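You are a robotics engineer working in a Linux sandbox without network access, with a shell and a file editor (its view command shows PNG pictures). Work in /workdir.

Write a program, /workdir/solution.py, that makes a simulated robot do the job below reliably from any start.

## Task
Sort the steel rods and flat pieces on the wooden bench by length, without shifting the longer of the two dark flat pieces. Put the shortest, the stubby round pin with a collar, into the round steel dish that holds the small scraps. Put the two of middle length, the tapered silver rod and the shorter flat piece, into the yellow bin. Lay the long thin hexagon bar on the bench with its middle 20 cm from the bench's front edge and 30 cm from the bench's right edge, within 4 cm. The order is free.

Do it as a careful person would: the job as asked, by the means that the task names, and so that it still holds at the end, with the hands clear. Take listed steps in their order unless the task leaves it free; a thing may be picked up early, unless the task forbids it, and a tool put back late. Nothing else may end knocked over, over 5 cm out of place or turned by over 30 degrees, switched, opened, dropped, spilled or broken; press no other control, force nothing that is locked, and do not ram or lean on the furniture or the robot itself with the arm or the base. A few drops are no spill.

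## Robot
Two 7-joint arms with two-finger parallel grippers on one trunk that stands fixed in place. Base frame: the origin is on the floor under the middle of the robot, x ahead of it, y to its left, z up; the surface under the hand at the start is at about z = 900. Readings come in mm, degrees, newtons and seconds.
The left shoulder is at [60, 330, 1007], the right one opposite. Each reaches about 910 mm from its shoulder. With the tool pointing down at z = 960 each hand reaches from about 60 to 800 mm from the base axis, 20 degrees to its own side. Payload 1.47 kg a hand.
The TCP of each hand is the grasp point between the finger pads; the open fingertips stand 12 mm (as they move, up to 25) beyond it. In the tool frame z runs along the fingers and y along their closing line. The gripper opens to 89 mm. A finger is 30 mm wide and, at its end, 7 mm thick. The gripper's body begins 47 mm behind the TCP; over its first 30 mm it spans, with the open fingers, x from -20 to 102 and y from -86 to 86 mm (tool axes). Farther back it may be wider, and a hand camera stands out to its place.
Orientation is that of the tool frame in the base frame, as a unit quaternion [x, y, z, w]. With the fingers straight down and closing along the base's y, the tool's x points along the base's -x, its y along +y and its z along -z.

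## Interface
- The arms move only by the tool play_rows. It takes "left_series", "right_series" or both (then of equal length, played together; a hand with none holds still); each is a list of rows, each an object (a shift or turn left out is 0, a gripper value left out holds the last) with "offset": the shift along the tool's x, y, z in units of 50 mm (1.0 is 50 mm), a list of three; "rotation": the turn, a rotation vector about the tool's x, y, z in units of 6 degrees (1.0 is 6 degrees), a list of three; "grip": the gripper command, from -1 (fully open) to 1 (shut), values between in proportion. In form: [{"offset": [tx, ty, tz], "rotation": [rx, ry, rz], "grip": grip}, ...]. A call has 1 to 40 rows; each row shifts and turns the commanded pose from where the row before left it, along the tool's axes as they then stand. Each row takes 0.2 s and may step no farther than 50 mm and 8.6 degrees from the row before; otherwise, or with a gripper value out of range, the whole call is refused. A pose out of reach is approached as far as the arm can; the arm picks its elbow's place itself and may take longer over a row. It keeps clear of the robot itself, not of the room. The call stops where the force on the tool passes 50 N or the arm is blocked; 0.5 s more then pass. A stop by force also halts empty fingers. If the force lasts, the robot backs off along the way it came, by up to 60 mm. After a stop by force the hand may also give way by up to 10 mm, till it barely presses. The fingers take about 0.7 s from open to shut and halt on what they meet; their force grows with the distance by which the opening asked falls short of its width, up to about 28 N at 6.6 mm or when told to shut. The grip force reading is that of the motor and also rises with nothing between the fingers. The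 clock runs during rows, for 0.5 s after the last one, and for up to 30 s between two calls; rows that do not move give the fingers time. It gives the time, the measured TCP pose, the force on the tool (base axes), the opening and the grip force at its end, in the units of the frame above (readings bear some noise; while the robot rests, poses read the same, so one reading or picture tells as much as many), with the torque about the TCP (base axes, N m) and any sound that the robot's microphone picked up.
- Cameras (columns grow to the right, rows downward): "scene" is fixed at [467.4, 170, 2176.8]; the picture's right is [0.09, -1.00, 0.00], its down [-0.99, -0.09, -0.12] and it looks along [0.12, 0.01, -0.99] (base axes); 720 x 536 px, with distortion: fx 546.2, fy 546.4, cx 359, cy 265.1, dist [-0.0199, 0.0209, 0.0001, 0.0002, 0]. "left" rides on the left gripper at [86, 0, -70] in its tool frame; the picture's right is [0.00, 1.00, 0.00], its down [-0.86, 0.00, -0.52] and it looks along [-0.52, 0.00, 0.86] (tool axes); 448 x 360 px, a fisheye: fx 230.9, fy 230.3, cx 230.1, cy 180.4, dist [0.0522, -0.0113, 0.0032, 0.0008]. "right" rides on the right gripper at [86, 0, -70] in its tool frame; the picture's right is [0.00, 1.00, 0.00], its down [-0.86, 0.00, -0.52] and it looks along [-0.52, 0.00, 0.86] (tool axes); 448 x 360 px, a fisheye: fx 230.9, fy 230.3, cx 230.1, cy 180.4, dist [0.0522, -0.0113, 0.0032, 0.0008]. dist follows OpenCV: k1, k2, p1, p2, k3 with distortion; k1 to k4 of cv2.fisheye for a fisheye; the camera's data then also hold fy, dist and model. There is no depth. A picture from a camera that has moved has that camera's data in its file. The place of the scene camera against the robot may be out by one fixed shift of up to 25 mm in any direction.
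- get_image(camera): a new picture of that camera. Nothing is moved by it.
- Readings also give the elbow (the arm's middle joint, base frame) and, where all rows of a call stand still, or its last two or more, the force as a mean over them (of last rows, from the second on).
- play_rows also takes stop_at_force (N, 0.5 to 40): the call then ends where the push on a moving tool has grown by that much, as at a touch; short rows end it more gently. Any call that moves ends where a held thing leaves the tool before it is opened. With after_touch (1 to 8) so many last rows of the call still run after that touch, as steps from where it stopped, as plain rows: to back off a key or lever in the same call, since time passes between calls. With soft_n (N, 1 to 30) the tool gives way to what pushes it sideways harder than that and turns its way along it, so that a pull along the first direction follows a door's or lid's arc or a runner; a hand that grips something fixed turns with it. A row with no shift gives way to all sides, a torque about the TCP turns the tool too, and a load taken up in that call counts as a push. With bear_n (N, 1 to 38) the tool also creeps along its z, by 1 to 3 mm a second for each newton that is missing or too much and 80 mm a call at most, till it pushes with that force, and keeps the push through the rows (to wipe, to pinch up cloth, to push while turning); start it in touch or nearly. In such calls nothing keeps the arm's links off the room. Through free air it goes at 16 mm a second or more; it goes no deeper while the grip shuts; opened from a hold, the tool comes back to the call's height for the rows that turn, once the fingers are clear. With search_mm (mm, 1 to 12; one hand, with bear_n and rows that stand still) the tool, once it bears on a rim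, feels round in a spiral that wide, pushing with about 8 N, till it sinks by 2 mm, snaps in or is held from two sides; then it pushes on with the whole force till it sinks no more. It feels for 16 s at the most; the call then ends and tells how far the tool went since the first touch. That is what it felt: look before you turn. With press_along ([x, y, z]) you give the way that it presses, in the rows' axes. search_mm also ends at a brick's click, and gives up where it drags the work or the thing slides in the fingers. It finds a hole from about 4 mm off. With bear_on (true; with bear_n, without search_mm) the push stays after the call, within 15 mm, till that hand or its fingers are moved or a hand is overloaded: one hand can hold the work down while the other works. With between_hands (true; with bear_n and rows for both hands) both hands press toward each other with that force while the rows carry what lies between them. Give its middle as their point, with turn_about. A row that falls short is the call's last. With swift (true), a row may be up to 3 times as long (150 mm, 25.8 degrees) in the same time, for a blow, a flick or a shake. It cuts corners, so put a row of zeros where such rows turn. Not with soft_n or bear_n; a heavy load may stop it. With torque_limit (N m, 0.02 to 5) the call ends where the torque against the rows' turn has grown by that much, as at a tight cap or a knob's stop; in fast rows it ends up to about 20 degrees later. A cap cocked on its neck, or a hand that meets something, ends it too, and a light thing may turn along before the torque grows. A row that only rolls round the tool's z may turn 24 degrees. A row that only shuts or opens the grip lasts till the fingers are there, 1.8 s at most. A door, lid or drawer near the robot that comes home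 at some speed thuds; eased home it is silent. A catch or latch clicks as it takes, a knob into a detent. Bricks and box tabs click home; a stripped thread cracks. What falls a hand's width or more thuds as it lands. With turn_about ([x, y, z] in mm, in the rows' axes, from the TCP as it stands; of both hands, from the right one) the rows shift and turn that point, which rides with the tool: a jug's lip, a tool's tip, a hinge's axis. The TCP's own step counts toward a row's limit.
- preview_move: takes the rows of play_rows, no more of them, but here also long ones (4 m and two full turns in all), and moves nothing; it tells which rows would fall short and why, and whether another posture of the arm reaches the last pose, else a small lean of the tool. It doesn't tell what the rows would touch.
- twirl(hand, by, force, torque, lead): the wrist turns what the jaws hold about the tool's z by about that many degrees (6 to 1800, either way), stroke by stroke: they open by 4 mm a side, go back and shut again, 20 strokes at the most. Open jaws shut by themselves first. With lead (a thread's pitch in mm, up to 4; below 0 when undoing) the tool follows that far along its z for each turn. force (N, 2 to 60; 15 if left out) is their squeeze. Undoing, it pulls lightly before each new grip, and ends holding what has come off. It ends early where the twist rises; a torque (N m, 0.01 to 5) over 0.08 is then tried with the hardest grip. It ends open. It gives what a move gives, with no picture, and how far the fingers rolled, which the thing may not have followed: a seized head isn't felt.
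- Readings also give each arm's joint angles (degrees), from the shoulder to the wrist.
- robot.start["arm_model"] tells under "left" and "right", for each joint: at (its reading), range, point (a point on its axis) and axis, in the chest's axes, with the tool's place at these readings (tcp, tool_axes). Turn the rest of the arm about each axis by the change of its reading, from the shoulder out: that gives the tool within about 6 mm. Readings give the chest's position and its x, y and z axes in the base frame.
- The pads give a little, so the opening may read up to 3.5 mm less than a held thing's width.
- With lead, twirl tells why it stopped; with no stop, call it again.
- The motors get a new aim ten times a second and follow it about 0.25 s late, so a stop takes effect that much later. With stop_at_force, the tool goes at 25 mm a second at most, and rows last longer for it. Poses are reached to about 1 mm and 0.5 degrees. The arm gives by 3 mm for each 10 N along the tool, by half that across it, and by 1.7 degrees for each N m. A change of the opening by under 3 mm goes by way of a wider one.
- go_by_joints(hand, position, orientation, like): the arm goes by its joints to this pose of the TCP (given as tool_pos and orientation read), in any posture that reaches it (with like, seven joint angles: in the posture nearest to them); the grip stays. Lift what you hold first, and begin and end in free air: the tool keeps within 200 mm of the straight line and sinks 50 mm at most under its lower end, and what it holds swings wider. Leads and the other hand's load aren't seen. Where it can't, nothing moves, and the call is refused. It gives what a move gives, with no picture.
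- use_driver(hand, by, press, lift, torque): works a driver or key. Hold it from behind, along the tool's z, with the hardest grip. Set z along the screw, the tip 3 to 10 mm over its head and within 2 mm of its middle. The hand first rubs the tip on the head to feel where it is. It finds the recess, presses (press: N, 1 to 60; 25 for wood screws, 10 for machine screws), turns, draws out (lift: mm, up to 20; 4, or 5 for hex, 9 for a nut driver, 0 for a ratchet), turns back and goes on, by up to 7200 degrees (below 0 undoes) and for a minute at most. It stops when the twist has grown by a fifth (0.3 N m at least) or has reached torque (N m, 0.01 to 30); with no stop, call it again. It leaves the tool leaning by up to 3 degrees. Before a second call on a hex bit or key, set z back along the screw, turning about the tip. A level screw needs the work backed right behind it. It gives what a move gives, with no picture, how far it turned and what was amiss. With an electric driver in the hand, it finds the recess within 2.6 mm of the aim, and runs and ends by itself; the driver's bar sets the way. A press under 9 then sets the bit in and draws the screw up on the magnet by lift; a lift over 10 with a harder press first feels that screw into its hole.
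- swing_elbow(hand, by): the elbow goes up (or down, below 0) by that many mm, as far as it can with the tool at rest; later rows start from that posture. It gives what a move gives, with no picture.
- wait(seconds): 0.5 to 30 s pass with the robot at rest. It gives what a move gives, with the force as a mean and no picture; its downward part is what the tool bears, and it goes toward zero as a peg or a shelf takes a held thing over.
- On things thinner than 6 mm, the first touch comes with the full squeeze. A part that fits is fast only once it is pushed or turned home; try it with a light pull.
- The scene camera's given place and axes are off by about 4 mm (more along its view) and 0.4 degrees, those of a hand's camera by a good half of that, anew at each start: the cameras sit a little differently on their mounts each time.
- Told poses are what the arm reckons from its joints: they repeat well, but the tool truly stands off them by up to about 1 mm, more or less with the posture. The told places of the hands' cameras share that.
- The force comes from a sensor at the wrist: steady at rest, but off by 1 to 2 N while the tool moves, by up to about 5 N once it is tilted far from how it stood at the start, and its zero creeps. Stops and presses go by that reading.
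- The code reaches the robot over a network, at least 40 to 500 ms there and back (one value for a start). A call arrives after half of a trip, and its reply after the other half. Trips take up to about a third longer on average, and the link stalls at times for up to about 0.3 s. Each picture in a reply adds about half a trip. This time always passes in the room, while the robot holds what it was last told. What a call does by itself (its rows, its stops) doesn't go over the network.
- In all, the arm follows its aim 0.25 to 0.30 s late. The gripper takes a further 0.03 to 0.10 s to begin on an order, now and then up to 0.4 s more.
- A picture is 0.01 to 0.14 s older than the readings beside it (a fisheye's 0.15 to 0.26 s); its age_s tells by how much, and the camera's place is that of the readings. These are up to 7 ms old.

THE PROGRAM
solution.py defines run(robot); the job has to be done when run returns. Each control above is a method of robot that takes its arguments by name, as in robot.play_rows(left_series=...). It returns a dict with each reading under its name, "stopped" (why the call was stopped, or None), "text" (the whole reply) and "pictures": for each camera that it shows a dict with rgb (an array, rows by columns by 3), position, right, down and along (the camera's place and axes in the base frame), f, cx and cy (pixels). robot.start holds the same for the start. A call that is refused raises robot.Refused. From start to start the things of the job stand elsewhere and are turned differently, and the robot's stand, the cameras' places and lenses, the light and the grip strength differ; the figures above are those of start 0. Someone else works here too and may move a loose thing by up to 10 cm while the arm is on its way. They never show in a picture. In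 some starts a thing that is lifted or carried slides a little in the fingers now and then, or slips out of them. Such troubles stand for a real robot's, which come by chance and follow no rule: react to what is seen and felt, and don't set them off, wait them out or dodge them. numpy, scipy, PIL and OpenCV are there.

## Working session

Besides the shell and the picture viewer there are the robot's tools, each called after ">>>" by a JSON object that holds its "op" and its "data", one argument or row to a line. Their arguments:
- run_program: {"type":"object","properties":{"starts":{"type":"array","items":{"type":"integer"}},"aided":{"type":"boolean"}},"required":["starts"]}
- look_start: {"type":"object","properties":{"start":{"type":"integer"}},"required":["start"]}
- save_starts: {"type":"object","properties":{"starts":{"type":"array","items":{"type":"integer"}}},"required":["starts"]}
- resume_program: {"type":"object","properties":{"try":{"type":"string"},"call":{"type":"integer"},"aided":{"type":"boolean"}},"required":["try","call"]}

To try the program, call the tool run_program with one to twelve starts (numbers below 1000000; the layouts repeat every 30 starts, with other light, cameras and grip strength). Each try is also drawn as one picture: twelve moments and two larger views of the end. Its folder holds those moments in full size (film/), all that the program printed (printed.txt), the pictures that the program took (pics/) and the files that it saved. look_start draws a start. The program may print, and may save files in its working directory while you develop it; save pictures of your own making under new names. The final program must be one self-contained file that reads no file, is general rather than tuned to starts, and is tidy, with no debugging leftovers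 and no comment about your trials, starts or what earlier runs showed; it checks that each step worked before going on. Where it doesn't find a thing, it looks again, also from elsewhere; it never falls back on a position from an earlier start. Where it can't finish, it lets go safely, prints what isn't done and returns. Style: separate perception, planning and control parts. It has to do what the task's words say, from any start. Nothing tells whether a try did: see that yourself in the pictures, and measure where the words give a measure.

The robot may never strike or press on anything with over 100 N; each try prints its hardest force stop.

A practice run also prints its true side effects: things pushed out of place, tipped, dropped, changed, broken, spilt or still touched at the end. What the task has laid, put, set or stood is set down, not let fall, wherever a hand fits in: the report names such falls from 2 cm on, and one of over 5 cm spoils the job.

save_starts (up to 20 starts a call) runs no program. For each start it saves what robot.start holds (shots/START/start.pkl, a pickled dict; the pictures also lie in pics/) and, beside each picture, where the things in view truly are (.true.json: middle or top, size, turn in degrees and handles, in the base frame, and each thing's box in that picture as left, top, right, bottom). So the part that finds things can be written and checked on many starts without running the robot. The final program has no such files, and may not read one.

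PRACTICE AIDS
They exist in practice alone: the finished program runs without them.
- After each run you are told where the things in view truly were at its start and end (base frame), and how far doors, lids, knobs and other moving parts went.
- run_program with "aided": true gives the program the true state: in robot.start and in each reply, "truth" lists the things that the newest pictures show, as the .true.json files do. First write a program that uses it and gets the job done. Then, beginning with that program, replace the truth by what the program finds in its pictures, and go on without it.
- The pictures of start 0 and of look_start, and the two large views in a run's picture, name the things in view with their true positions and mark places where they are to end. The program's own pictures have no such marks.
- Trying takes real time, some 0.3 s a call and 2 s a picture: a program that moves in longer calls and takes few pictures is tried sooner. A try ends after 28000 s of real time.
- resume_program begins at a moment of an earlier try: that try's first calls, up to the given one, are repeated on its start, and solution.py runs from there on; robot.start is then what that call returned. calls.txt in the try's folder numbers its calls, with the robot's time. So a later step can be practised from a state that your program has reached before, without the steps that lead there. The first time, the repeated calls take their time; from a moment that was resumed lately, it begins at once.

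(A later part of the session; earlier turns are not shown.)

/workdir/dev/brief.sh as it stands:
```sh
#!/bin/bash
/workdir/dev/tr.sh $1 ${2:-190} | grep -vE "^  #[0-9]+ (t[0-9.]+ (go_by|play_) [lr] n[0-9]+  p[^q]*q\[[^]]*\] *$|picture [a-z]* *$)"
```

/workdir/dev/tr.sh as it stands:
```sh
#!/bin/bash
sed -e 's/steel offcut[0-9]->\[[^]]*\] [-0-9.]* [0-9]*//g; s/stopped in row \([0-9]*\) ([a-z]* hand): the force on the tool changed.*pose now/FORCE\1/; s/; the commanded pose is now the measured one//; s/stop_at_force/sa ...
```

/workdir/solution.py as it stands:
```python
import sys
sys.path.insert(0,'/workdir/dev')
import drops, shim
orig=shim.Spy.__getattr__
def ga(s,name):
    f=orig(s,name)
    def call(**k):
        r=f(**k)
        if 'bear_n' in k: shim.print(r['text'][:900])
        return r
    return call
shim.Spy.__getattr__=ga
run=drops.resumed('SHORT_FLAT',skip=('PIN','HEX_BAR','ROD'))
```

>>> {"op": "resume_program", "data": {
  "try": "018_start8",
  "call": 46,
  "aided": true
}}

```text
start 8: the program ran to its end; ended at 563 s after 230 calls; force stops 0; side effects: offcut bin was pushed out of place; picture: runs/020_start8/film.png
truly, at the start (base frame, mm): locating pin middle [542.0, 262.0, 955.0], turned -180.0 degrees; scrap dish middle [729.0, 136.0, 921.0], turned 155.0 degrees; drift pin middle [299.0, 163.0, 914.0], turned -37.0 degrees; offcut bin middle [392.0, 482.0, 962.0], turned -3.0 degrees; sawn flat bar middle [453.0, -41.0, 912.0], turned -90.0 degrees; hexagon bar middle [420.0, -190.0, 910.0], turned -180.0 degrees; fitting bench top top [525.0, -70.0, 900.0], turned -90.0 degrees; flat bar middle [420.0, -10.0, 904.0], turned -180.0 degrees; water jug middle [700.0, -310.0, 972.0], turned -150.0 degrees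; lid middle [700.0, -110.0, 1019.0], turned -180.0 degrees; tin of primer middle [700.0, -110.0, 958.0], turned -180.0 degrees
truly, at the end (base frame, mm): locating pin middle [542.0, 262.0, 955.0], turned 180.0 degrees; scrap dish middle [729.0, 136.0, 921.0], turned 155.0 degrees; drift pin middle [299.0, 163.0, 914.0], turned -37.0 degrees; offcut bin middle [342.0, 379.0, 962.0], turned -38.0 degrees; sawn flat bar middle [343.0, 381.0, 909.0], turned 52.0 degrees; hexagon bar middle [420.0, -190.0, 910.0], turned -180.0 degrees; fitting bench top top [525.0, -70.0, 900.0], turned -90.0 degrees; flat bar middle [420.0, -10.0, 904.0], turned -180.0 degrees; vice jaw middle [205.0, 670.0, 970.0], slid to -0.0 (shut 0.0, open 80.0); vice screw bar middle [130.0, 670.0, 946.0], turned to -0.0 degrees (shut 0.0, open 200.0)
truly, parts that move: vice jaw slides from 0 (shut) to 80 (open) mm: -0 at the start, -0 to -0 on the way, -0 at the end; vice screw bar turns from 0 (shut) to 200 (open) degrees: -0 at the start, -0 to -0 on the way, -0 at the end
DRAG shorter flat piece left [ 20.  -34.6   0. ] 2.2 tilts [57, 57]
Looking again: the shorter flat piece was not met as planned.
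DRAG shorter flat piece left [ 20.  -34.6   0. ] 2.35 tilts [57, 57]
Looking again: the shorter flat piece was not met as planned.
Looking again: the left arm was stopped on its way.
DRAG shorter flat piece left [34.6 20.   0. ] 0.31 tilts [23, 15]
PLAN shorter flat piece left final 5.92 tilt 14
Not done: the collared pin was not seen at its goal.
Done: the shorter flat piece is at its goal.
Not done: the tapered rod was not seen at its goal.
Not done: the hexagon bar was not seen at its goal.
```

```bash
cd /workdir; r=$(ls runs | tail -1); dev/brief.sh $r 420 | grep -vE "^        (longer|scrap|hexa|colla|taper)"
```

```text
    [0] find_bench 0.2s [ 199.5 -695.5  900. ]
    [1] survey 20.8s 8 views; MISSING []
        yellow  [389. 480. 962.] -93/0 s0.71 err[-2.9  0.2 -0. ]
        shorter [475. 374. 905.] 68/0 s0.75 err[-3.  -3.1  0. ]
DRAG shorter flat piece left [ 20.  -34.6   0. ] 2.2 tilts [57, 57]
    [2] confirm 0.2s True shorter [480. 372. 905.] 69/0 s0.88 err[ 1.7 -4.5  0. ]
  #37 t173.6 play_ l n24 {'saf': 4.0} p[482.2, 364, 986.4] w0.0 F[-0.7, 0, 0.9] q[ 18  19  -1 100 -38 105 107] FORCE8 li
Looking again: the shorter flat piece was not met as planned.
    [3] survey 21.6s 11 views; MISSING []
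        yellow  [391. 484. 963.] -93/0 s0.62 err[-0.4  4.2  0.2]
        shorter [477. 378. 905.] 68/0 s0.84 err[-1.   0.7  0. ]
DRAG shorter flat piece left [ 20.  -34.6   0. ] 2.35 tilts [57, 57]
    [4] confirm 0.3s True shorter [476. 376. 905.] 68/0 s0.91 err[-2.3 -0.9  0. ]
  #82 t263.9 play_ l n1  p[484.5, 368.9, 1002.4] w7.6 F[0.6, 0, 0.7] q[ 18  18  -1  98 -38 106 106]  offcut bin->[352, 431, 991] 32.0 27 sawn flat bar->[494, 375, 905] -110.0 180
  #83 t265.6 play_ l n24 {'saf': 4.0} p[484.8, 368.2, 997.6] w7.6 F[0.7, -0.2, 0.3] q[ 18  19  -1  98 -38 106 107] FORCE5 li
  #84 t266.5 play_ l n1  p[484.4, 369.4, 1002] w7.6 F[0.3, 0.6, 0.2] q[ 17  18  -1  98 -38 106 106]  offcut bin->[352, 432, 991] 32.0 28
Looking again: the shorter flat piece was not met as planned.
  #85 t267.9 play_ l n2  p[484.6, 369.5, 1072.8] w7.6 F[0.5, 0, -3.4] q[ 18  16  -1  90 -39 114 100]  offcut bin->[352, 432, 1052] 29.0 29
  #86 t269.9 go_by l n0  p[412.2, 281.3, 1134.9] w0.0 F[0.2, 0.1, 0.5] q[ 23 -18   2 110 -24  97  61]  offcut bin->[341, 377, 963] -38.0 0
  #87 t270.8 go_by l n0  p[412.1, 281.7, 1134.8] w0.0 F[-0.3, 0.1, 0.5] q[ 23 -18   2 110 -24  97  61] stopped (left hand): the held thing left the tool
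Looking again: the left arm was stopped on its way.
    [5] survey 22.0s 11 views; MISSING []
        yellow  [341. 379. 962.] -128/0 s0.66 err[-0.1  2.7 -0.2]
        shorter [493. 376. 905.] 70/0 s0.89 err[-0.9  0.6  0. ]
DRAG shorter flat piece left [34.6 20.   0. ] 0.31 tilts [23, 15]
    [6] confirm 0.2s True shorter [495. 373. 905.] 70/0 s0.82 err[ 1.4 -1.6 -0.1]
  #130 t361.0 play_ l n24 {'saf': 4.0} p[490.1, 382.3, 937.4] w0.0 F[0, -0.2, 1.4] q[ -4  12   1 105  -7  84 -64] FORCE24 l
  #131 t364.5 play_ l n14 {'bear_n': 12.0} p[524.6, 399.8, 937] w0.0 F[-3.3, -3.6, 10.6] q[ -3   6   1 115 -15  65 -61]  sawn flat bar->[534, 395, 905] -114.0 180
t: 364.5
left_tool_pos: [524.6, 399.8, 937]
left_orientation: [0.834, -0.537, -0.103, -0.071]
left_ft_force: [-3.3, -3.6, 10.6]
left_torque: [-0.17, 0.1, -0.02]
left_width: 0.0
left_grip_force: 21.8
left_joint angles: [-3.1, 5.5, 0.6, 115.4, -14.9, 65.1, -61.1]
left_elbow: [140, 334.1, 1293.9]
right_tool_pos: [270.2, -560.6, 1220.1]
right_orientation: [0.937, -0.339, 0.081, 0.031]
right_ft_force: [-1, 0.1, 0.1]
right_torque: [0, -0.14, 0.01]
right_width: 88.8
right_grip_force: 0.0
right_joint angles: [-46.7, -32.6, -1.1, 106.8, 0.6, 95.8, -7.8]
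right_elbow: [-19.1, -247.8, 1281.9]
left joints allow a turn about the tool's z of: [110, -230]
chest position: [-0.2, -0.1, 1007]
chest axes: [[1, 0, 0.0003], [0, 1, 0.0002], [-0.0003, -0.0002, 1]]
    [7] survey 24.2s 11 views; MISSING []
        yellow  [340. 379. 963.] -128/0 s0.62 err[-0.5  2.4  0.1]
        shorter [533. 394. 905.] 66/0 s0.91 err[-1.1 -0.6  0. ]
PLAN shorter flat piece left final 5.92 tilt 14
    [8] confirm 0.2s True shorter [535. 392. 905.] 66/0 s0.94 err[ 0.6 -3.1  0.2]
  #180 t458.8 play_ l n14 {'saf': 4.0} p[542.3, 409.6, 929] w56.0 F[0, -0.2, 0.5] q[ -15   12    1  107   11   70 -133] 
    [9] confirm 0.2s True shorter [533. 390. 906.] 66/0 s0.92 err[-0.5 -4.6  0.8]
  #183 t462.6 play_ l n6  p[542.8, 410.1, 969] w30.0 F[0, -0.1, -4.9] q[ -15   10    0  103   11   76 -132]  sawn flat bar->[535, 394, 945] -114.0 180
    [10] in_hand 0.1s [12.6  0.  27.7] was [12.6  0.  27.7] shorter [535. 393. 945.] 66/0 s0.96 err[-1.1 -1.1  0.1]
    weight 5.20 lever [-13.5 -11.5] expected [ -7.9 -17.2]
  #185 t465.7 play_ l n7  p[542.5, 409.9, 1088] w30.0 F[0.3, -0.2, -5.2] q[ -15   10    0   84   11   95 -129]  sawn flat bar->[535, 394, 1064] -114.0 180
  #186 t468.5 play_ l n10  p[493.2, 397.4, 1110.2] w30.0 F[0.2, 0.3, -4.8] q[-14  -1  -1  93  10  95 -89]  sawn flat bar->[494, 382, 1085] -77.0 171
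  #187 t471.4 play_ l n11  p[438.4, 385.5, 1124] w30.0 F[0, -0.1, -4.7] q[-15 -12   1 103   8  96 -46]  sawn flat bar->[445, 375, 1095] -35.0 163
  #188 t474.4 play_ l n11  p[383.6, 375.3, 1125] w30.0 F[0.6, -0.6, -4.8] q[-20 -23   5 113   8  96  -5]  sawn flat bar->[392, 374, 1095] 7.0 159
  #189 t477.3 play_ l n11  p[330.8, 366.7, 1115.9] w30.0 F[0.4, -0.2, -4.6] q[-28 -35  11 122  10  98  33]  sawn flat bar->[335, 373, 1085] 51.0 159
    [11] in_hand 0.1s [12.6  0.  27.7] was [12.6  0.  27.7] shorter [ 337.  374. 1087.] -129/20 s0.84 err[0.7 1.2 2. ]
    [12] in_place 0.0s True yellow  [342. 380. 963.] -128/0 s0.94 err[1.4 3.2 0.1]
  #192 t486.7 play_ l n36 {'saf': 4.0} p[331.5, 367, 944.8] w30.0 F[0.2, -0.3, -4.5] q[-25 -52  23 162  10  58  39]  sawn flat bar->[343, 381, 918] 52.0 179
  #193 t489.1 play_ l n23 {'saf': 2.5} p[331.7, 366.3, 935.8] w30.0 F[0.1, -0.5, -4.7] q[-24 -52  24 164  10  56  39] FORCE9 li sawn flat bar->[343, 380, 910] 52.0 180
  #194 t490.3 wait l n0  p[331.9, 366.5, 936.9] w30.0 F[0, -0.4, -4.6] q[-24 -52  24 163  10  56  39] 
    touch 3.9
  #197 t493.4 wait l n0  p[332, 366.2, 934.8] w30.0 F[0.2, -0.3, -0.3] q[-24 -52  24 164  11  56  39] 
    [13] confirm 0.2s True shorter [341. 381. 909.] -128/0 s0.97 err[-1.7  0.   0. ]
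    [14] survey 20.1s 8 views; MISSING []
        yellow  [344. 382. 963.] -128/0 s0.65 err[3.  4.8 0. ]
        shorter [341. 380. 909.] -128/0 s0.96 err[-2.1 -1.2  0. ]
Not done: the collared pin was not seen at its goal.
Done: the shorter flat piece is at its goal.
Not done: the tapered rod was not seen at its goal.
Not done: the hexagon bar was not seen at its goal.
```

```bash
cd /workdir; ls; ls src dev; wc -l src/* /tmp/src_v2/*; cat dev/build.sh; ls runs | tail -30
```

```text
dev
pics
runs
shots
solution.py
src
start0
v
dev:
__pycache__
base.py
brief.sh
build.sh
calbin.py
data.py
dragtest.py
drops.py
edgetest.py
ev.sh
evalp.py
evround.py
ex1.py
geo.py
handdata.py
kin.py
landed.py
lyingtest.py
margins.py
mont.py
nograsp.py
offline.py
ov.py
ov_arm.py
pin2.py
pintest.py
plantest.py
rect.py
seefit.py
seehand.py
shelf.py
shim.py
show.py
tab.py
tr.sh
vptest.py

src:
p0_model.py
p1_perception.py
p2_plan.py
p3_control.py
p4_job.py
   251 src/p0_model.py
   503 src/p1_perception.py
   550 src/p2_plan.py
   126 src/p3_control.py
   336 src/p4_job.py
   251 /tmp/src_v2/p0_model.py
   503 /tmp/src_v2/p1_perception.py
   480 /tmp/src_v2/p2_plan.py
   122 /tmp/src_v2/p3_control.py
   314 /tmp/src_v2/p4_job.py
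  3436 total
#!/bin/bash
cd /workdir
python - <<'PY'
parts=[open(f'src/{p}.py').read().strip('\n') for p in ('p0_model','p1_perception','p2_plan','p3_control','p4_job')]
open('solution.py','w').write('\n\n\n'.join(parts)+'\n')
PY
python -c "import ast;ast.parse(open('/workdir/solution.py').read())"; wc solution.py
013_start23
013_start24
013_start25
013_start26
013_start27
014_start10
014_start19
014_start25
014_start27
015_start30
015_start31
015_start32
015_start33
015_start34
015_start35
016_start36
016_start37
016_start38
016_start39
016_start40
016_start41
017_start40
018_start0
018_start12
018_start2
018_start4
018_start6
018_start8
019_start0
020_start8
```

```bash
cd /workdir; for f in p0 p1 p2 p3 p4; do diff /tmp/src_v2/${f}* src/${f}*; done
```

```text
10c10
< from itertools import product
---
> from itertools import islice, product
15c15,16
< Plan = namedtuple("Plan", "side grasp final cost")      # final: goal, not a stop on the way
---
> Plan = namedtuple("Plan", "side name grasp final cost")  # final: goal, not a stop on the way
> Drag = namedtuple("Drag", "side name path stroke cost")  # path: from hovering, along on the piece, to hovering
41a43,49
> def pressing(heading, tilt, roll):
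>     """The pose of a leaning tool whose shut fingertips touch the origin."""
>     tool = tool_pose((0, 0, 0), heading, tilt) @ turn(X, roll)
>     tips = carry(tool, slab((-15, 15), (-7, 7), [fingertip(0.0)]))
>     return shift(-tips[tips[:, 2] < tips[:, 2].min() + 1].mean(axis=0)) @ tool
> 
> 
224c232,233
<         """From above and across the piece, with the fingers as deep round it as the ground allows."""
---
>         """From above and across the piece, with the fingers as deep round it as the ground allows.
>         In the bin the hand only fits on the middle line, barely open."""
228c237,239
<         for (flip, tilt, roll, offset, cost), (gap, shallow) in product(self.styles(name), ((13, 0), (7, 0), (7, 5))):
---
>         in_bin = self.layout.inside(name, BIN)
>         fits = ((5, 0), (5, 5)) if in_bin else ((13, 0), (7, 0), (7, 5))
>         for (flip, tilt, roll, offset, cost), (gap, shallow) in product(self.styles(name), fits):
237,238c248,256
<             yield Grasp(shift(-65 * plumb[:3, 2]) @ tool, tool, piece.width + 2 * gap,
<                         Load(name, inverse(tool) @ pose, piece.width), cost + shallow / 2)
---
>             load = Load(name, inverse(tool) @ pose, piece.width)
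>             aside = self.to_middle_line(tool[:3, 3] - 45 * tool[:3, 2]) if in_bin else np.zeros(3)
>             if np.linalg.norm(aside) < gap:
>                 hover = shift(aside - (BIN_RIM if in_bin else 65) * plumb[:3, 2]) @ tool
>                 yield Grasp(hover, shift(aside) @ tool, piece.width + 2 * gap, load, cost + shallow / 2)
> 
>     def to_middle_line(self, point):
>         frame = self.layout.poses[BIN]
>         return -local(frame, point)[1] * frame[:3, 1]
254a273,324
>     # ---- drags, for a piece that lies too close to something to be gripped -------------
> 
>     def strokes(self, name):
>         """Series of shifts that bring a piece to where it can be gripped, the shortest first.
>         In the bin it is drawn past the middle line and back, to part it from its neighbour."""
>         pose = self.layout.poses[name]
>         if self.layout.inside(name, BIN):
>             inward = self.to_middle_line(centre_of(name, pose))
>             yield [inward + 14 * unit(inward), inward]
>             return
>         for length, direction in product((40, 65, 90), range(0, 360, 30)):
>             stroke = length * turn(Z, direction)[:3, 0]
>             swept = carry(line(pose, shift(stroke) @ pose, 6), SHAPES[name].skin())
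>             gaps = self.layout.distance(swept, without=(name,)).min(axis=1)
>             inland = (centre_of(name, pose) + stroke - self.layout.corner)[:2].min() > EDGE_ROOM / 2
>             if inland and gaps[1:].min() > min(gaps[0], 5) and gaps[-1] > 12:
>                 self.layout.poses[name] = shift(stroke) @ pose
>                 grasps = [grasp for side in SIDES for grasp in self.grasps(side, name)]
>                 self.layout.poses[name] = pose
>                 if any(grasp.cost < 3 for grasp in grasps):
>                     yield [stroke]
> 
>     def drag_along(self, side, name, points, heading):
>         """The fingertips' way over some points, with the tool leaning at each as the room demands."""
>         leans = list(product((0, -15, 15, -30, 30, -45, 45), (0, -8, 8, -17, 17, -26, 26, -40, 40)))
>         tools, path = np.array([pressing(heading, tilt, roll) for tilt, roll in leans]), []
>         for point in points:
>             costs = self.rate(side, (shift(point) @ tools)[:, None], 0.0, without=PIECES)
>             costs += [(apart(tool, path[-1] if path else tools[0])[1] / 40) ** 2 for tool in tools]
>             if np.isinf(costs.min()):
>                 return None
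>             path.append(shift(point) @ tools[costs.argmin()])
>         up = shift((BIN_RIM if self.layout.inside(name, BIN) else 65) * Z)
>         path = [up @ path[0], *path, up @ path[-1]]
>         cost = self.rate(side, [np.vstack([line(a, b, 4) for a, b in zip(path, path[1:])])], 0.0, without=PIECES)[0]
>         cost += 4 * (1 + path[1][2, 2])
>         return Drag(side, name, path, points[-1] - points[0], cost) if np.isfinite(cost) else None
> 
>     def drag(self, name):
>         """The best way to press on a lying piece, as near its centre as can be, and draw it along."""
>         pose = self.layout.poses[name]
>         axis, centre = long_axis(name, pose), centre_of(name, pose)
>         offsets = {PIN: () if upright(pose) else (0,), ROD: (0, -30)}.get(name, (0, -40, 40, -75, 75))
>         for stroke, offset in product(list(islice(self.strokes(name), 3)), offsets):
>             plumb = centre + offset * axis + np.arange(40)[:, None] * Z
>             top = plumb[np.argmax(SHAPES[name].distance(local(pose, plumb)) > 0)]
>             drags = [self.drag_along(side, name, top + np.array([0 * Z, *stroke]), bearing(axis) + swing)
>                      for side, swing in product(SIDES, range(0, 360, 45))]
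>             if any(drags):
>                 return min(filter(None, drags), key=lambda drag: drag.cost)
>         return None
> 
415c485
<                     best = Plan(side, grasp, True, grasp.cost + placings[key].cost)
---
>                     best = Plan(side, name, grasp, True, grasp.cost + placings[key].cost)
421c491
<         firsts = [Plan(side, found[0], False, found[0].cost) for side, found in grasps.items() if found]
---
>         firsts = [Plan(side, name, found[0], False, found[0].cost) for side, found in grasps.items() if found]
97a98,101
>     def wipe(self, poses, force):
>         """Follow a level path slowly, pressing down with a steady force."""
>         self.play(self.waypoints(poses, 3.0, 1.5), bear_n=force, press_along=(-self.aim[2, :3]).tolist())
> 
6c6
< TOUCH, BUMP = 2.5, 4.0      # newtons: setting a piece down, meeting something unforeseen
---
> TOUCH, BUMP, PRESS = 2.5, 4.0, 12.0     # newtons: setting a piece down, meeting something unforeseen, dragging
96c96
<         name = plan.grasp.load.name
---
>         name = plan.name
231a232,248
>     def drag_piece(self, drag):
>         """Press the shut fingertips on a piece and draw it along."""
>         hand, name, (hover, *along, away) = self.take_turn(drag.side), drag.name, drag.path
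>         self.travel(hand, hover)
>         if not self.still_there(hand, name):
>             raise Setback(f"the {name} is not where it was")
>         hand.grip(0.0)
>         hand.feel([along[0], shift(-6 * Z) @ along[0]], BUMP, pace=3.0)
>         above = hand.pose[2, 3] - along[0][2, 3]
>         if not -5 < above < 8:
>             hand.move([hover], pace=12.0)
>             raise Setback(f"the {name} was not met as planned")
>         hand.wipe([shift(above * Z) @ pose for pose in along[1:]], PRESS)
>         hand.move([shift(12 * Z) @ along[-1], away], pace=12.0)
>         self.layout.poses[name] = shift(drag.stroke) @ self.layout.poses[name]
>         self.places[name] = middle_of(name, self.layout.poses[name])
> 
251c268,269
<         return [name for name in GOALS if not self.layout.sorted(name)]
---
>         """Pieces that are not at their goals, or that fell there and have to be set down anew."""
>         return [name for name in GOALS if name in self.fallen or not self.layout.sorted(name)]
255,258c273,275
<         flat piece goes into the bin before the rod if it can. What fell is set down anew."""
<         plans = []
<         for name in GOALS:
<             wanted = name in self.fallen or not self.layout.sorted(name)
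---
>         flat piece goes into the bin before the rod if it can."""
>         plans, names = [], self.left_to_do()
>         for name in names:
260,263c277,281
<             plan = self.planner.plan(name) if wanted and known and self.tries[name] < MOST_TRIES else None
<             if plan is not None:
<                 early = name == ROD and not self.layout.sorted(SHORT_FLAT)
<                 plans.append((plan.cost + 20 * early + 40 * (not plan.final), plan))
---
>             plan = known and self.tries[name] < MOST_TRIES and (self.planner.plan(name) or self.planner.drag(name))
>             if plan:
>                 early = name == ROD and SHORT_FLAT in names
>                 direct = self.layout.sorted(name) or isinstance(plan, Plan) and plan.final
>                 plans.append((plan.cost + 20 * early + 40 * (not direct), plan))
275c293
<                     focus, surveys = plan.grasp.load.name, 0
---
>                     focus, surveys = plan.name, 0
277,278c295,300
<                     self.move_piece(plan)
<                     focus = None
---
>                     if isinstance(plan, Drag):
>                         self.drag_piece(plan)
>                         informed = False
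>                     else:
>                         self.move_piece(plan)
>                         focus = None
```

```bash
cd /workdir; cat /tmp/src_v2/p0_model.py
```

```text
"""Sort the steel pieces on the bench by length.

The collared pin is set in the scrap dish, the tapered rod and the shorter flat
piece are laid in the yellow bin, and the hexagon bar is laid at its measured place.

Parts: geometry and shapes, perception, planning, control, the job.
Units are millimetres, degrees and newtons; poses are 4 x 4 matrices in the base frame.
"""
from collections import Counter, namedtuple
from itertools import product

import cv2
import numpy as np
from scipy import ndimage
from scipy.spatial import ConvexHull
from scipy.spatial.transform import Rotation

# ======================================================================================
# Geometry and shapes
# ======================================================================================

X, Y, Z = np.eye(3)
BENCH_Z = 900.0
BENCH_DEPTH, BENCH_LENGTH = 650.0, 1500.0
BAR_FROM_FRONT, BAR_FROM_RIGHT, BAR_TOLERANCE = 200.0, 300.0, 40.0
BIN_FLOOR, BIN_RIM, BIN_INNER_END = 4.0, 125.0, 112.0
DISH_FLOOR, DISH_RIM = 14.0, 42.0

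PIN, ROD, SHORT_FLAT, HEX_BAR = "collared pin", "tapered rod", "shorter flat piece", "hexagon bar"
LONG_FLAT, BIN, DISH = "longer flat piece", "yellow bin", "scrap dish"


def shift(vector):
    pose = np.eye(4)
    pose[:3, 3] = vector
    return pose


def turn(axis, degrees):
    pose = np.eye(4)
    pose[:3, :3] = Rotation.from_rotvec(np.radians(degrees) * np.asarray(axis)).as_matrix()
    return pose


def inverse(pose):
    return np.linalg.inv(pose)


def carry(pose, points):
    """Points of a local frame, in the frame that the pose (or stack of poses) is given in."""
    return points @ np.swapaxes(pose[..., :3, :3], -1, -2) + pose[..., None, :3, 3]


def local(pose, points):
    """Points of the outer frame, in the pose's own frame."""
    return (points - pose[:3, 3]) @ pose[:3, :3]


def unit(vectors):
    return vectors / np.maximum(np.linalg.norm(vectors, axis=-1, keepdims=True), 1e-9)


def bearing(vector):
    return np.degrees(np.arctan2(vector[..., 1], vector[..., 0]))


def wrapped(degrees):
    return (degrees + 180.0) % 360.0 - 180.0


def apart(a, b):
    """Distance and angle between two poses."""
    angle = Rotation.from_matrix(a[:3, :3].T @ b[:3, :3]).magnitude()
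    return np.linalg.norm(a[:3, 3] - b[:3, 3]), np.degrees(angle)


def between(a, b, share):
    pose = a.copy()
    step = Rotation.from_matrix(a[:3, :3].T @ b[:3, :3]).as_rotvec()
    pose[:3, :3] = a[:3, :3] @ Rotation.from_rotvec(share * step).as_matrix()
    pose[:3, 3] += share * (b[:3, 3] - a[:3, 3])
    return pose


def line(a, b, count):
    return np.array([between(a, b, share) for share in np.linspace(0, 1, count)])


def tool_pose(position, heading, tilt=0.0):
    """Fingers down, camera toward the heading; a tilt swings the fingers toward it."""
    return shift(position) @ turn(Z, heading) @ turn(Y, -tilt) @ turn(X, 180)


class Shape:
    """A solid made of blocks (x0, x1, y0, y1, z0, z1) and rings round z (r0, r1, z0, z1)."""

    def __init__(self, blocks=(), rings=()):
        self.blocks = np.array(blocks, float).reshape(-1, 3, 2)
        self.rings = np.array(rings, float).reshape(-1, 2, 2)
        hulls = list(self.blocks) + [[(-r, r), (-r, r), z] for (_, r), z in self.rings]
        self.low, self.high = np.min(hulls, axis=(0, 2)), np.max(hulls, axis=(0, 2))

    def distance(self, points):
        """Signed distance of points given in the shape's own frame."""
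        polar = np.stack([np.hypot(points[:, 0], points[:, 1]), points[:, 2]], axis=1)
        nearest = np.full(len(points), np.inf)
        for parts, where in ((self.blocks, points), (self.rings, polar)):
            for part in parts:
                gap = np.maximum(part[:, 0] - where, where - part[:, 1])
                outside = np.linalg.norm(np.maximum(gap, 0), axis=1)
                nearest = np.minimum(nearest, outside + np.minimum(gap.max(axis=1), 0))
        return nearest

    def skin(self, spacing=16.0):
        """Points along the edges of all parts."""
        points = []
        for (x0, x1), ys, zs in self.blocks:
            points += product(np.linspace(x0, x1, int((x1 - x0) / spacing) + 2), ys, zs)
        for (_, r), (z0, z1) in self.rings:
            heights = np.linspace(z0, z1, int((z1 - z0) / spacing) + 2)
            for z, angle in product(heights, np.radians(np.arange(0, 360, 45))):
                points.append((r * np.cos(angle), r * np.sin(angle), z))
        return np.array(points)


# Bars have their origin in the middle and x along them, the rod's x points to its tip.
# Pin, dish and bin have their origin under the middle, the bin's x points to its open front.
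SHAPES = {
    PIN: Shape(rings=[(0, 22, 0, 8), (0, 12.5, 8, 88), (0, 18, 88, 108)]),
    ROD: Shape([(-90, -20, -16, 16, -14, 14), (-20, 90, -6, 6, -6, 6)]),
    SHORT_FLAT: Shape([(-110, 110, -15, 15, -5, 5)]),
    LONG_FLAT: Shape([(-150, 150, -22.5, 22.5, -4, 4)]),
    HEX_BAR: Shape([(-180, 180, -11, 11, -9.5, 9.5)]),
    DISH: Shape(rings=[(62, 75, 0, DISH_RIM)]),
    BIN: Shape([(-117, 115, 71, 75, 0, BIN_RIM), (-117, 115, -75, -71, 0, BIN_RIM),
                (-117, -BIN_INNER_END, -75, 75, 0, BIN_RIM), (BIN_INNER_END, 117, -75, 75, 0, 72),
                (BIN_INNER_END, 115, 60, 75, 0, BIN_RIM), (BIN_INNER_END, 115, -75, -60, 0, BIN_RIM)]),
}
PIN_LYING = shift(20 * Z) @ turn(Y, 92) @ shift(-55 * Z)
FLAT_ON_EDGE = shift(15 * Z) @ turn(X, 90)
FLAT_LEANING = turn(X, 58) @ shift((0, 15, 5))      # on one long edge, past the point of balance
# Wall, shelf and peg hooks, from the front right corner of the bench top.
FIXTURES = Shape([(BENCH_DEPTH, 800, -500, 2000, -100, 1200), (520, 700, 420, 970, 250, 274),
                  (515, 700, -100, 1600, 370, 1200)])

# Grip width, how far the fingers reach under the middle of the lying piece, weight, centre of mass.
Piece = namedtuple("Piece", "width depth weight centre")
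PIECES = {
    PIN: Piece(25.0, 16.0, 4.6, 55.0 * Z),
    SHORT_FLAT: Piece(30.0, 10.0, 5.2, 0.0 * X),
    ROD: Piece(32.0, 11.0, 5.5, -42.0 * X),
    HEX_BAR: Piece(22.0, 9.0, 10.3, 0.0 * X),
}
EDGEWAYS = PIECES[SHORT_FLAT]._replace(width=10.0, depth=0.0)

FULL_OPENING = 88.8
CAMERA_MOUNT = np.array([86.0, 0.0, -70.0])
FINGERS, LINKAGE, BODY, LINKS, LOAD = range(5)


def upright(pose):
    return pose[2, 2] > 0.8


def settled(name, pose):
    """Where a piece comes to rest when it is let go: the flat piece, if it leans, falls flat."""
    foot = pose @ inverse(FLAT_LEANING)
    return foot @ shift((0, 15, 5)) if name == SHORT_FLAT and foot[2, 2] > 0.97 else pose


def centre_of(name, pose):
    return carry(pose, PIECES[name].centre[None])[0]


def long_axis(name, pose):
    return pose[:3, 2 if name == PIN else 0].copy()


def fingertip(opening):
    """How far the fingertips stand beyond the TCP; they ride on 55 mm links."""
    return np.sqrt(55.0 ** 2 - (opening / 2 - 8.9) ** 2) - 30.0


def hand_spheres(opening):
    """The gripper as rows of x, y, z, radius and group, in the tool frame."""
    tip, pad = fingertip(opening), opening / 2
    root = np.array([pad + 8, tip - 46])
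    knuckle = np.array([46.5 + 0.41 * opening, -38 - 0.2 * opening - 0.0018 * opening ** 2])
    half = [(x, pad + 3.5, tip - z, 3.5, FINGERS) for x, z in product((-11.5, -4, 4, 11.5), (3.5, 9))]
    half += [(x, pad + 6, tip - z, 6, FINGERS) for x, z in product((-10, 0, 10), (17, 26, 35))]
    half += [(x, *(root + share * (knuckle - root)), 8 - 2 * share, LINKAGE)
             for x, share in product((-5, 5), (0, 0.33, 0.67, 1))]
    half += [(0, knuckle[0] - 10, knuckle[1] - 13, 8, LINKAGE)]
    half += [(x, y, -57, 10, LINKAGE) for x, y in product((-17, 17), (8, 25, 42))]
    half += [(0, 26, -75, 27, LINKAGE), (0, 18, -105, 34, LINKAGE), (0, 16, -135, 38, BODY)]
    middle = [(-44, 0, -98, 21, BODY), (-44, 0, -112, 21, BODY), (94, 0, -84, 20, BODY),
              (70, 0, -102, 8, BODY), (52, 0, -115, 8, BODY),
              (0, 0, -175, 50, BODY), (0, 0, -215, 45, BODY), (0, 0, -255, 48, BODY)]
    return np.array(half + [(x, -y, *rest) for x, y, *rest in half] + middle, float)


class Layout:
    """What is known of the bench: its corner, the things on it and any other clutter."""

    def __init__(self):
        self.corner = None      # front right corner of the bench top
        self.poses = {}
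        self.clutter = None     # (origin, cell size, grid of distances)

    def distance(self, points, without=(), horizon=70.0):
        """Distance of points from everything but the bench top, up to the horizon."""
        flat = points.reshape(-1, 3)
        nearest = np.full(len(flat), horizon)
        solids = [(SHAPES[name], pose) for name, pose in self.poses.items() if name not in without]
        if self.corner is not None:
            solids.append((FIXTURES, shift(self.corner)))
        for shape, pose in solids:
            own = local(pose, flat)
            near = np.all((own > shape.low - horizon) & (own < shape.high + horizon), axis=1)
            nearest[near] = np.minimum(nearest[near], shape.distance(own[near]))
        if self.clutter is not None:
            origin, cell, grid = self.clutter
            where = ((flat - origin) / cell).T
            nearest = np.minimum(nearest, ndimage.map_coordinates(grid, where, order=1, cval=horizon))
        return nearest.reshape(points.shape[:-1])

    def bar_place(self):
        return self.corner + (BAR_FROM_FRONT, BAR_FROM_RIGHT, 0.0)

    def container(self, point):
        """The bin or the dish, if a point lies well within its walls."""
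        if BIN in self.poses and np.all(np.abs(local(self.poses[BIN], point)) < (BIN_INNER_END, 71, BIN_RIM)):
            return BIN
        if DISH in self.poses and np.linalg.norm(local(self.poses[DISH], point)[:2]) < 50:
            return DISH
        return None

    def ground(self, point):
        """Height of the bench top or the container's floor under a point."""
        return BENCH_Z + {BIN: BIN_FLOOR, DISH: DISH_FLOOR, None: 0.0}[self.container(point)]

    def inside(self, name, container):
        return name in self.poses and self.container(centre_of(name, self.poses[name])) == container

    def sorted(self, name):
        if name == HEX_BAR:
            return name in self.poses and np.linalg.norm(
                self.poses[name][:2, 3] - self.bar_place()[:2]) < BAR_TOLERANCE / 2
        return self.inside(name, DISH if name == PIN else BIN)
```

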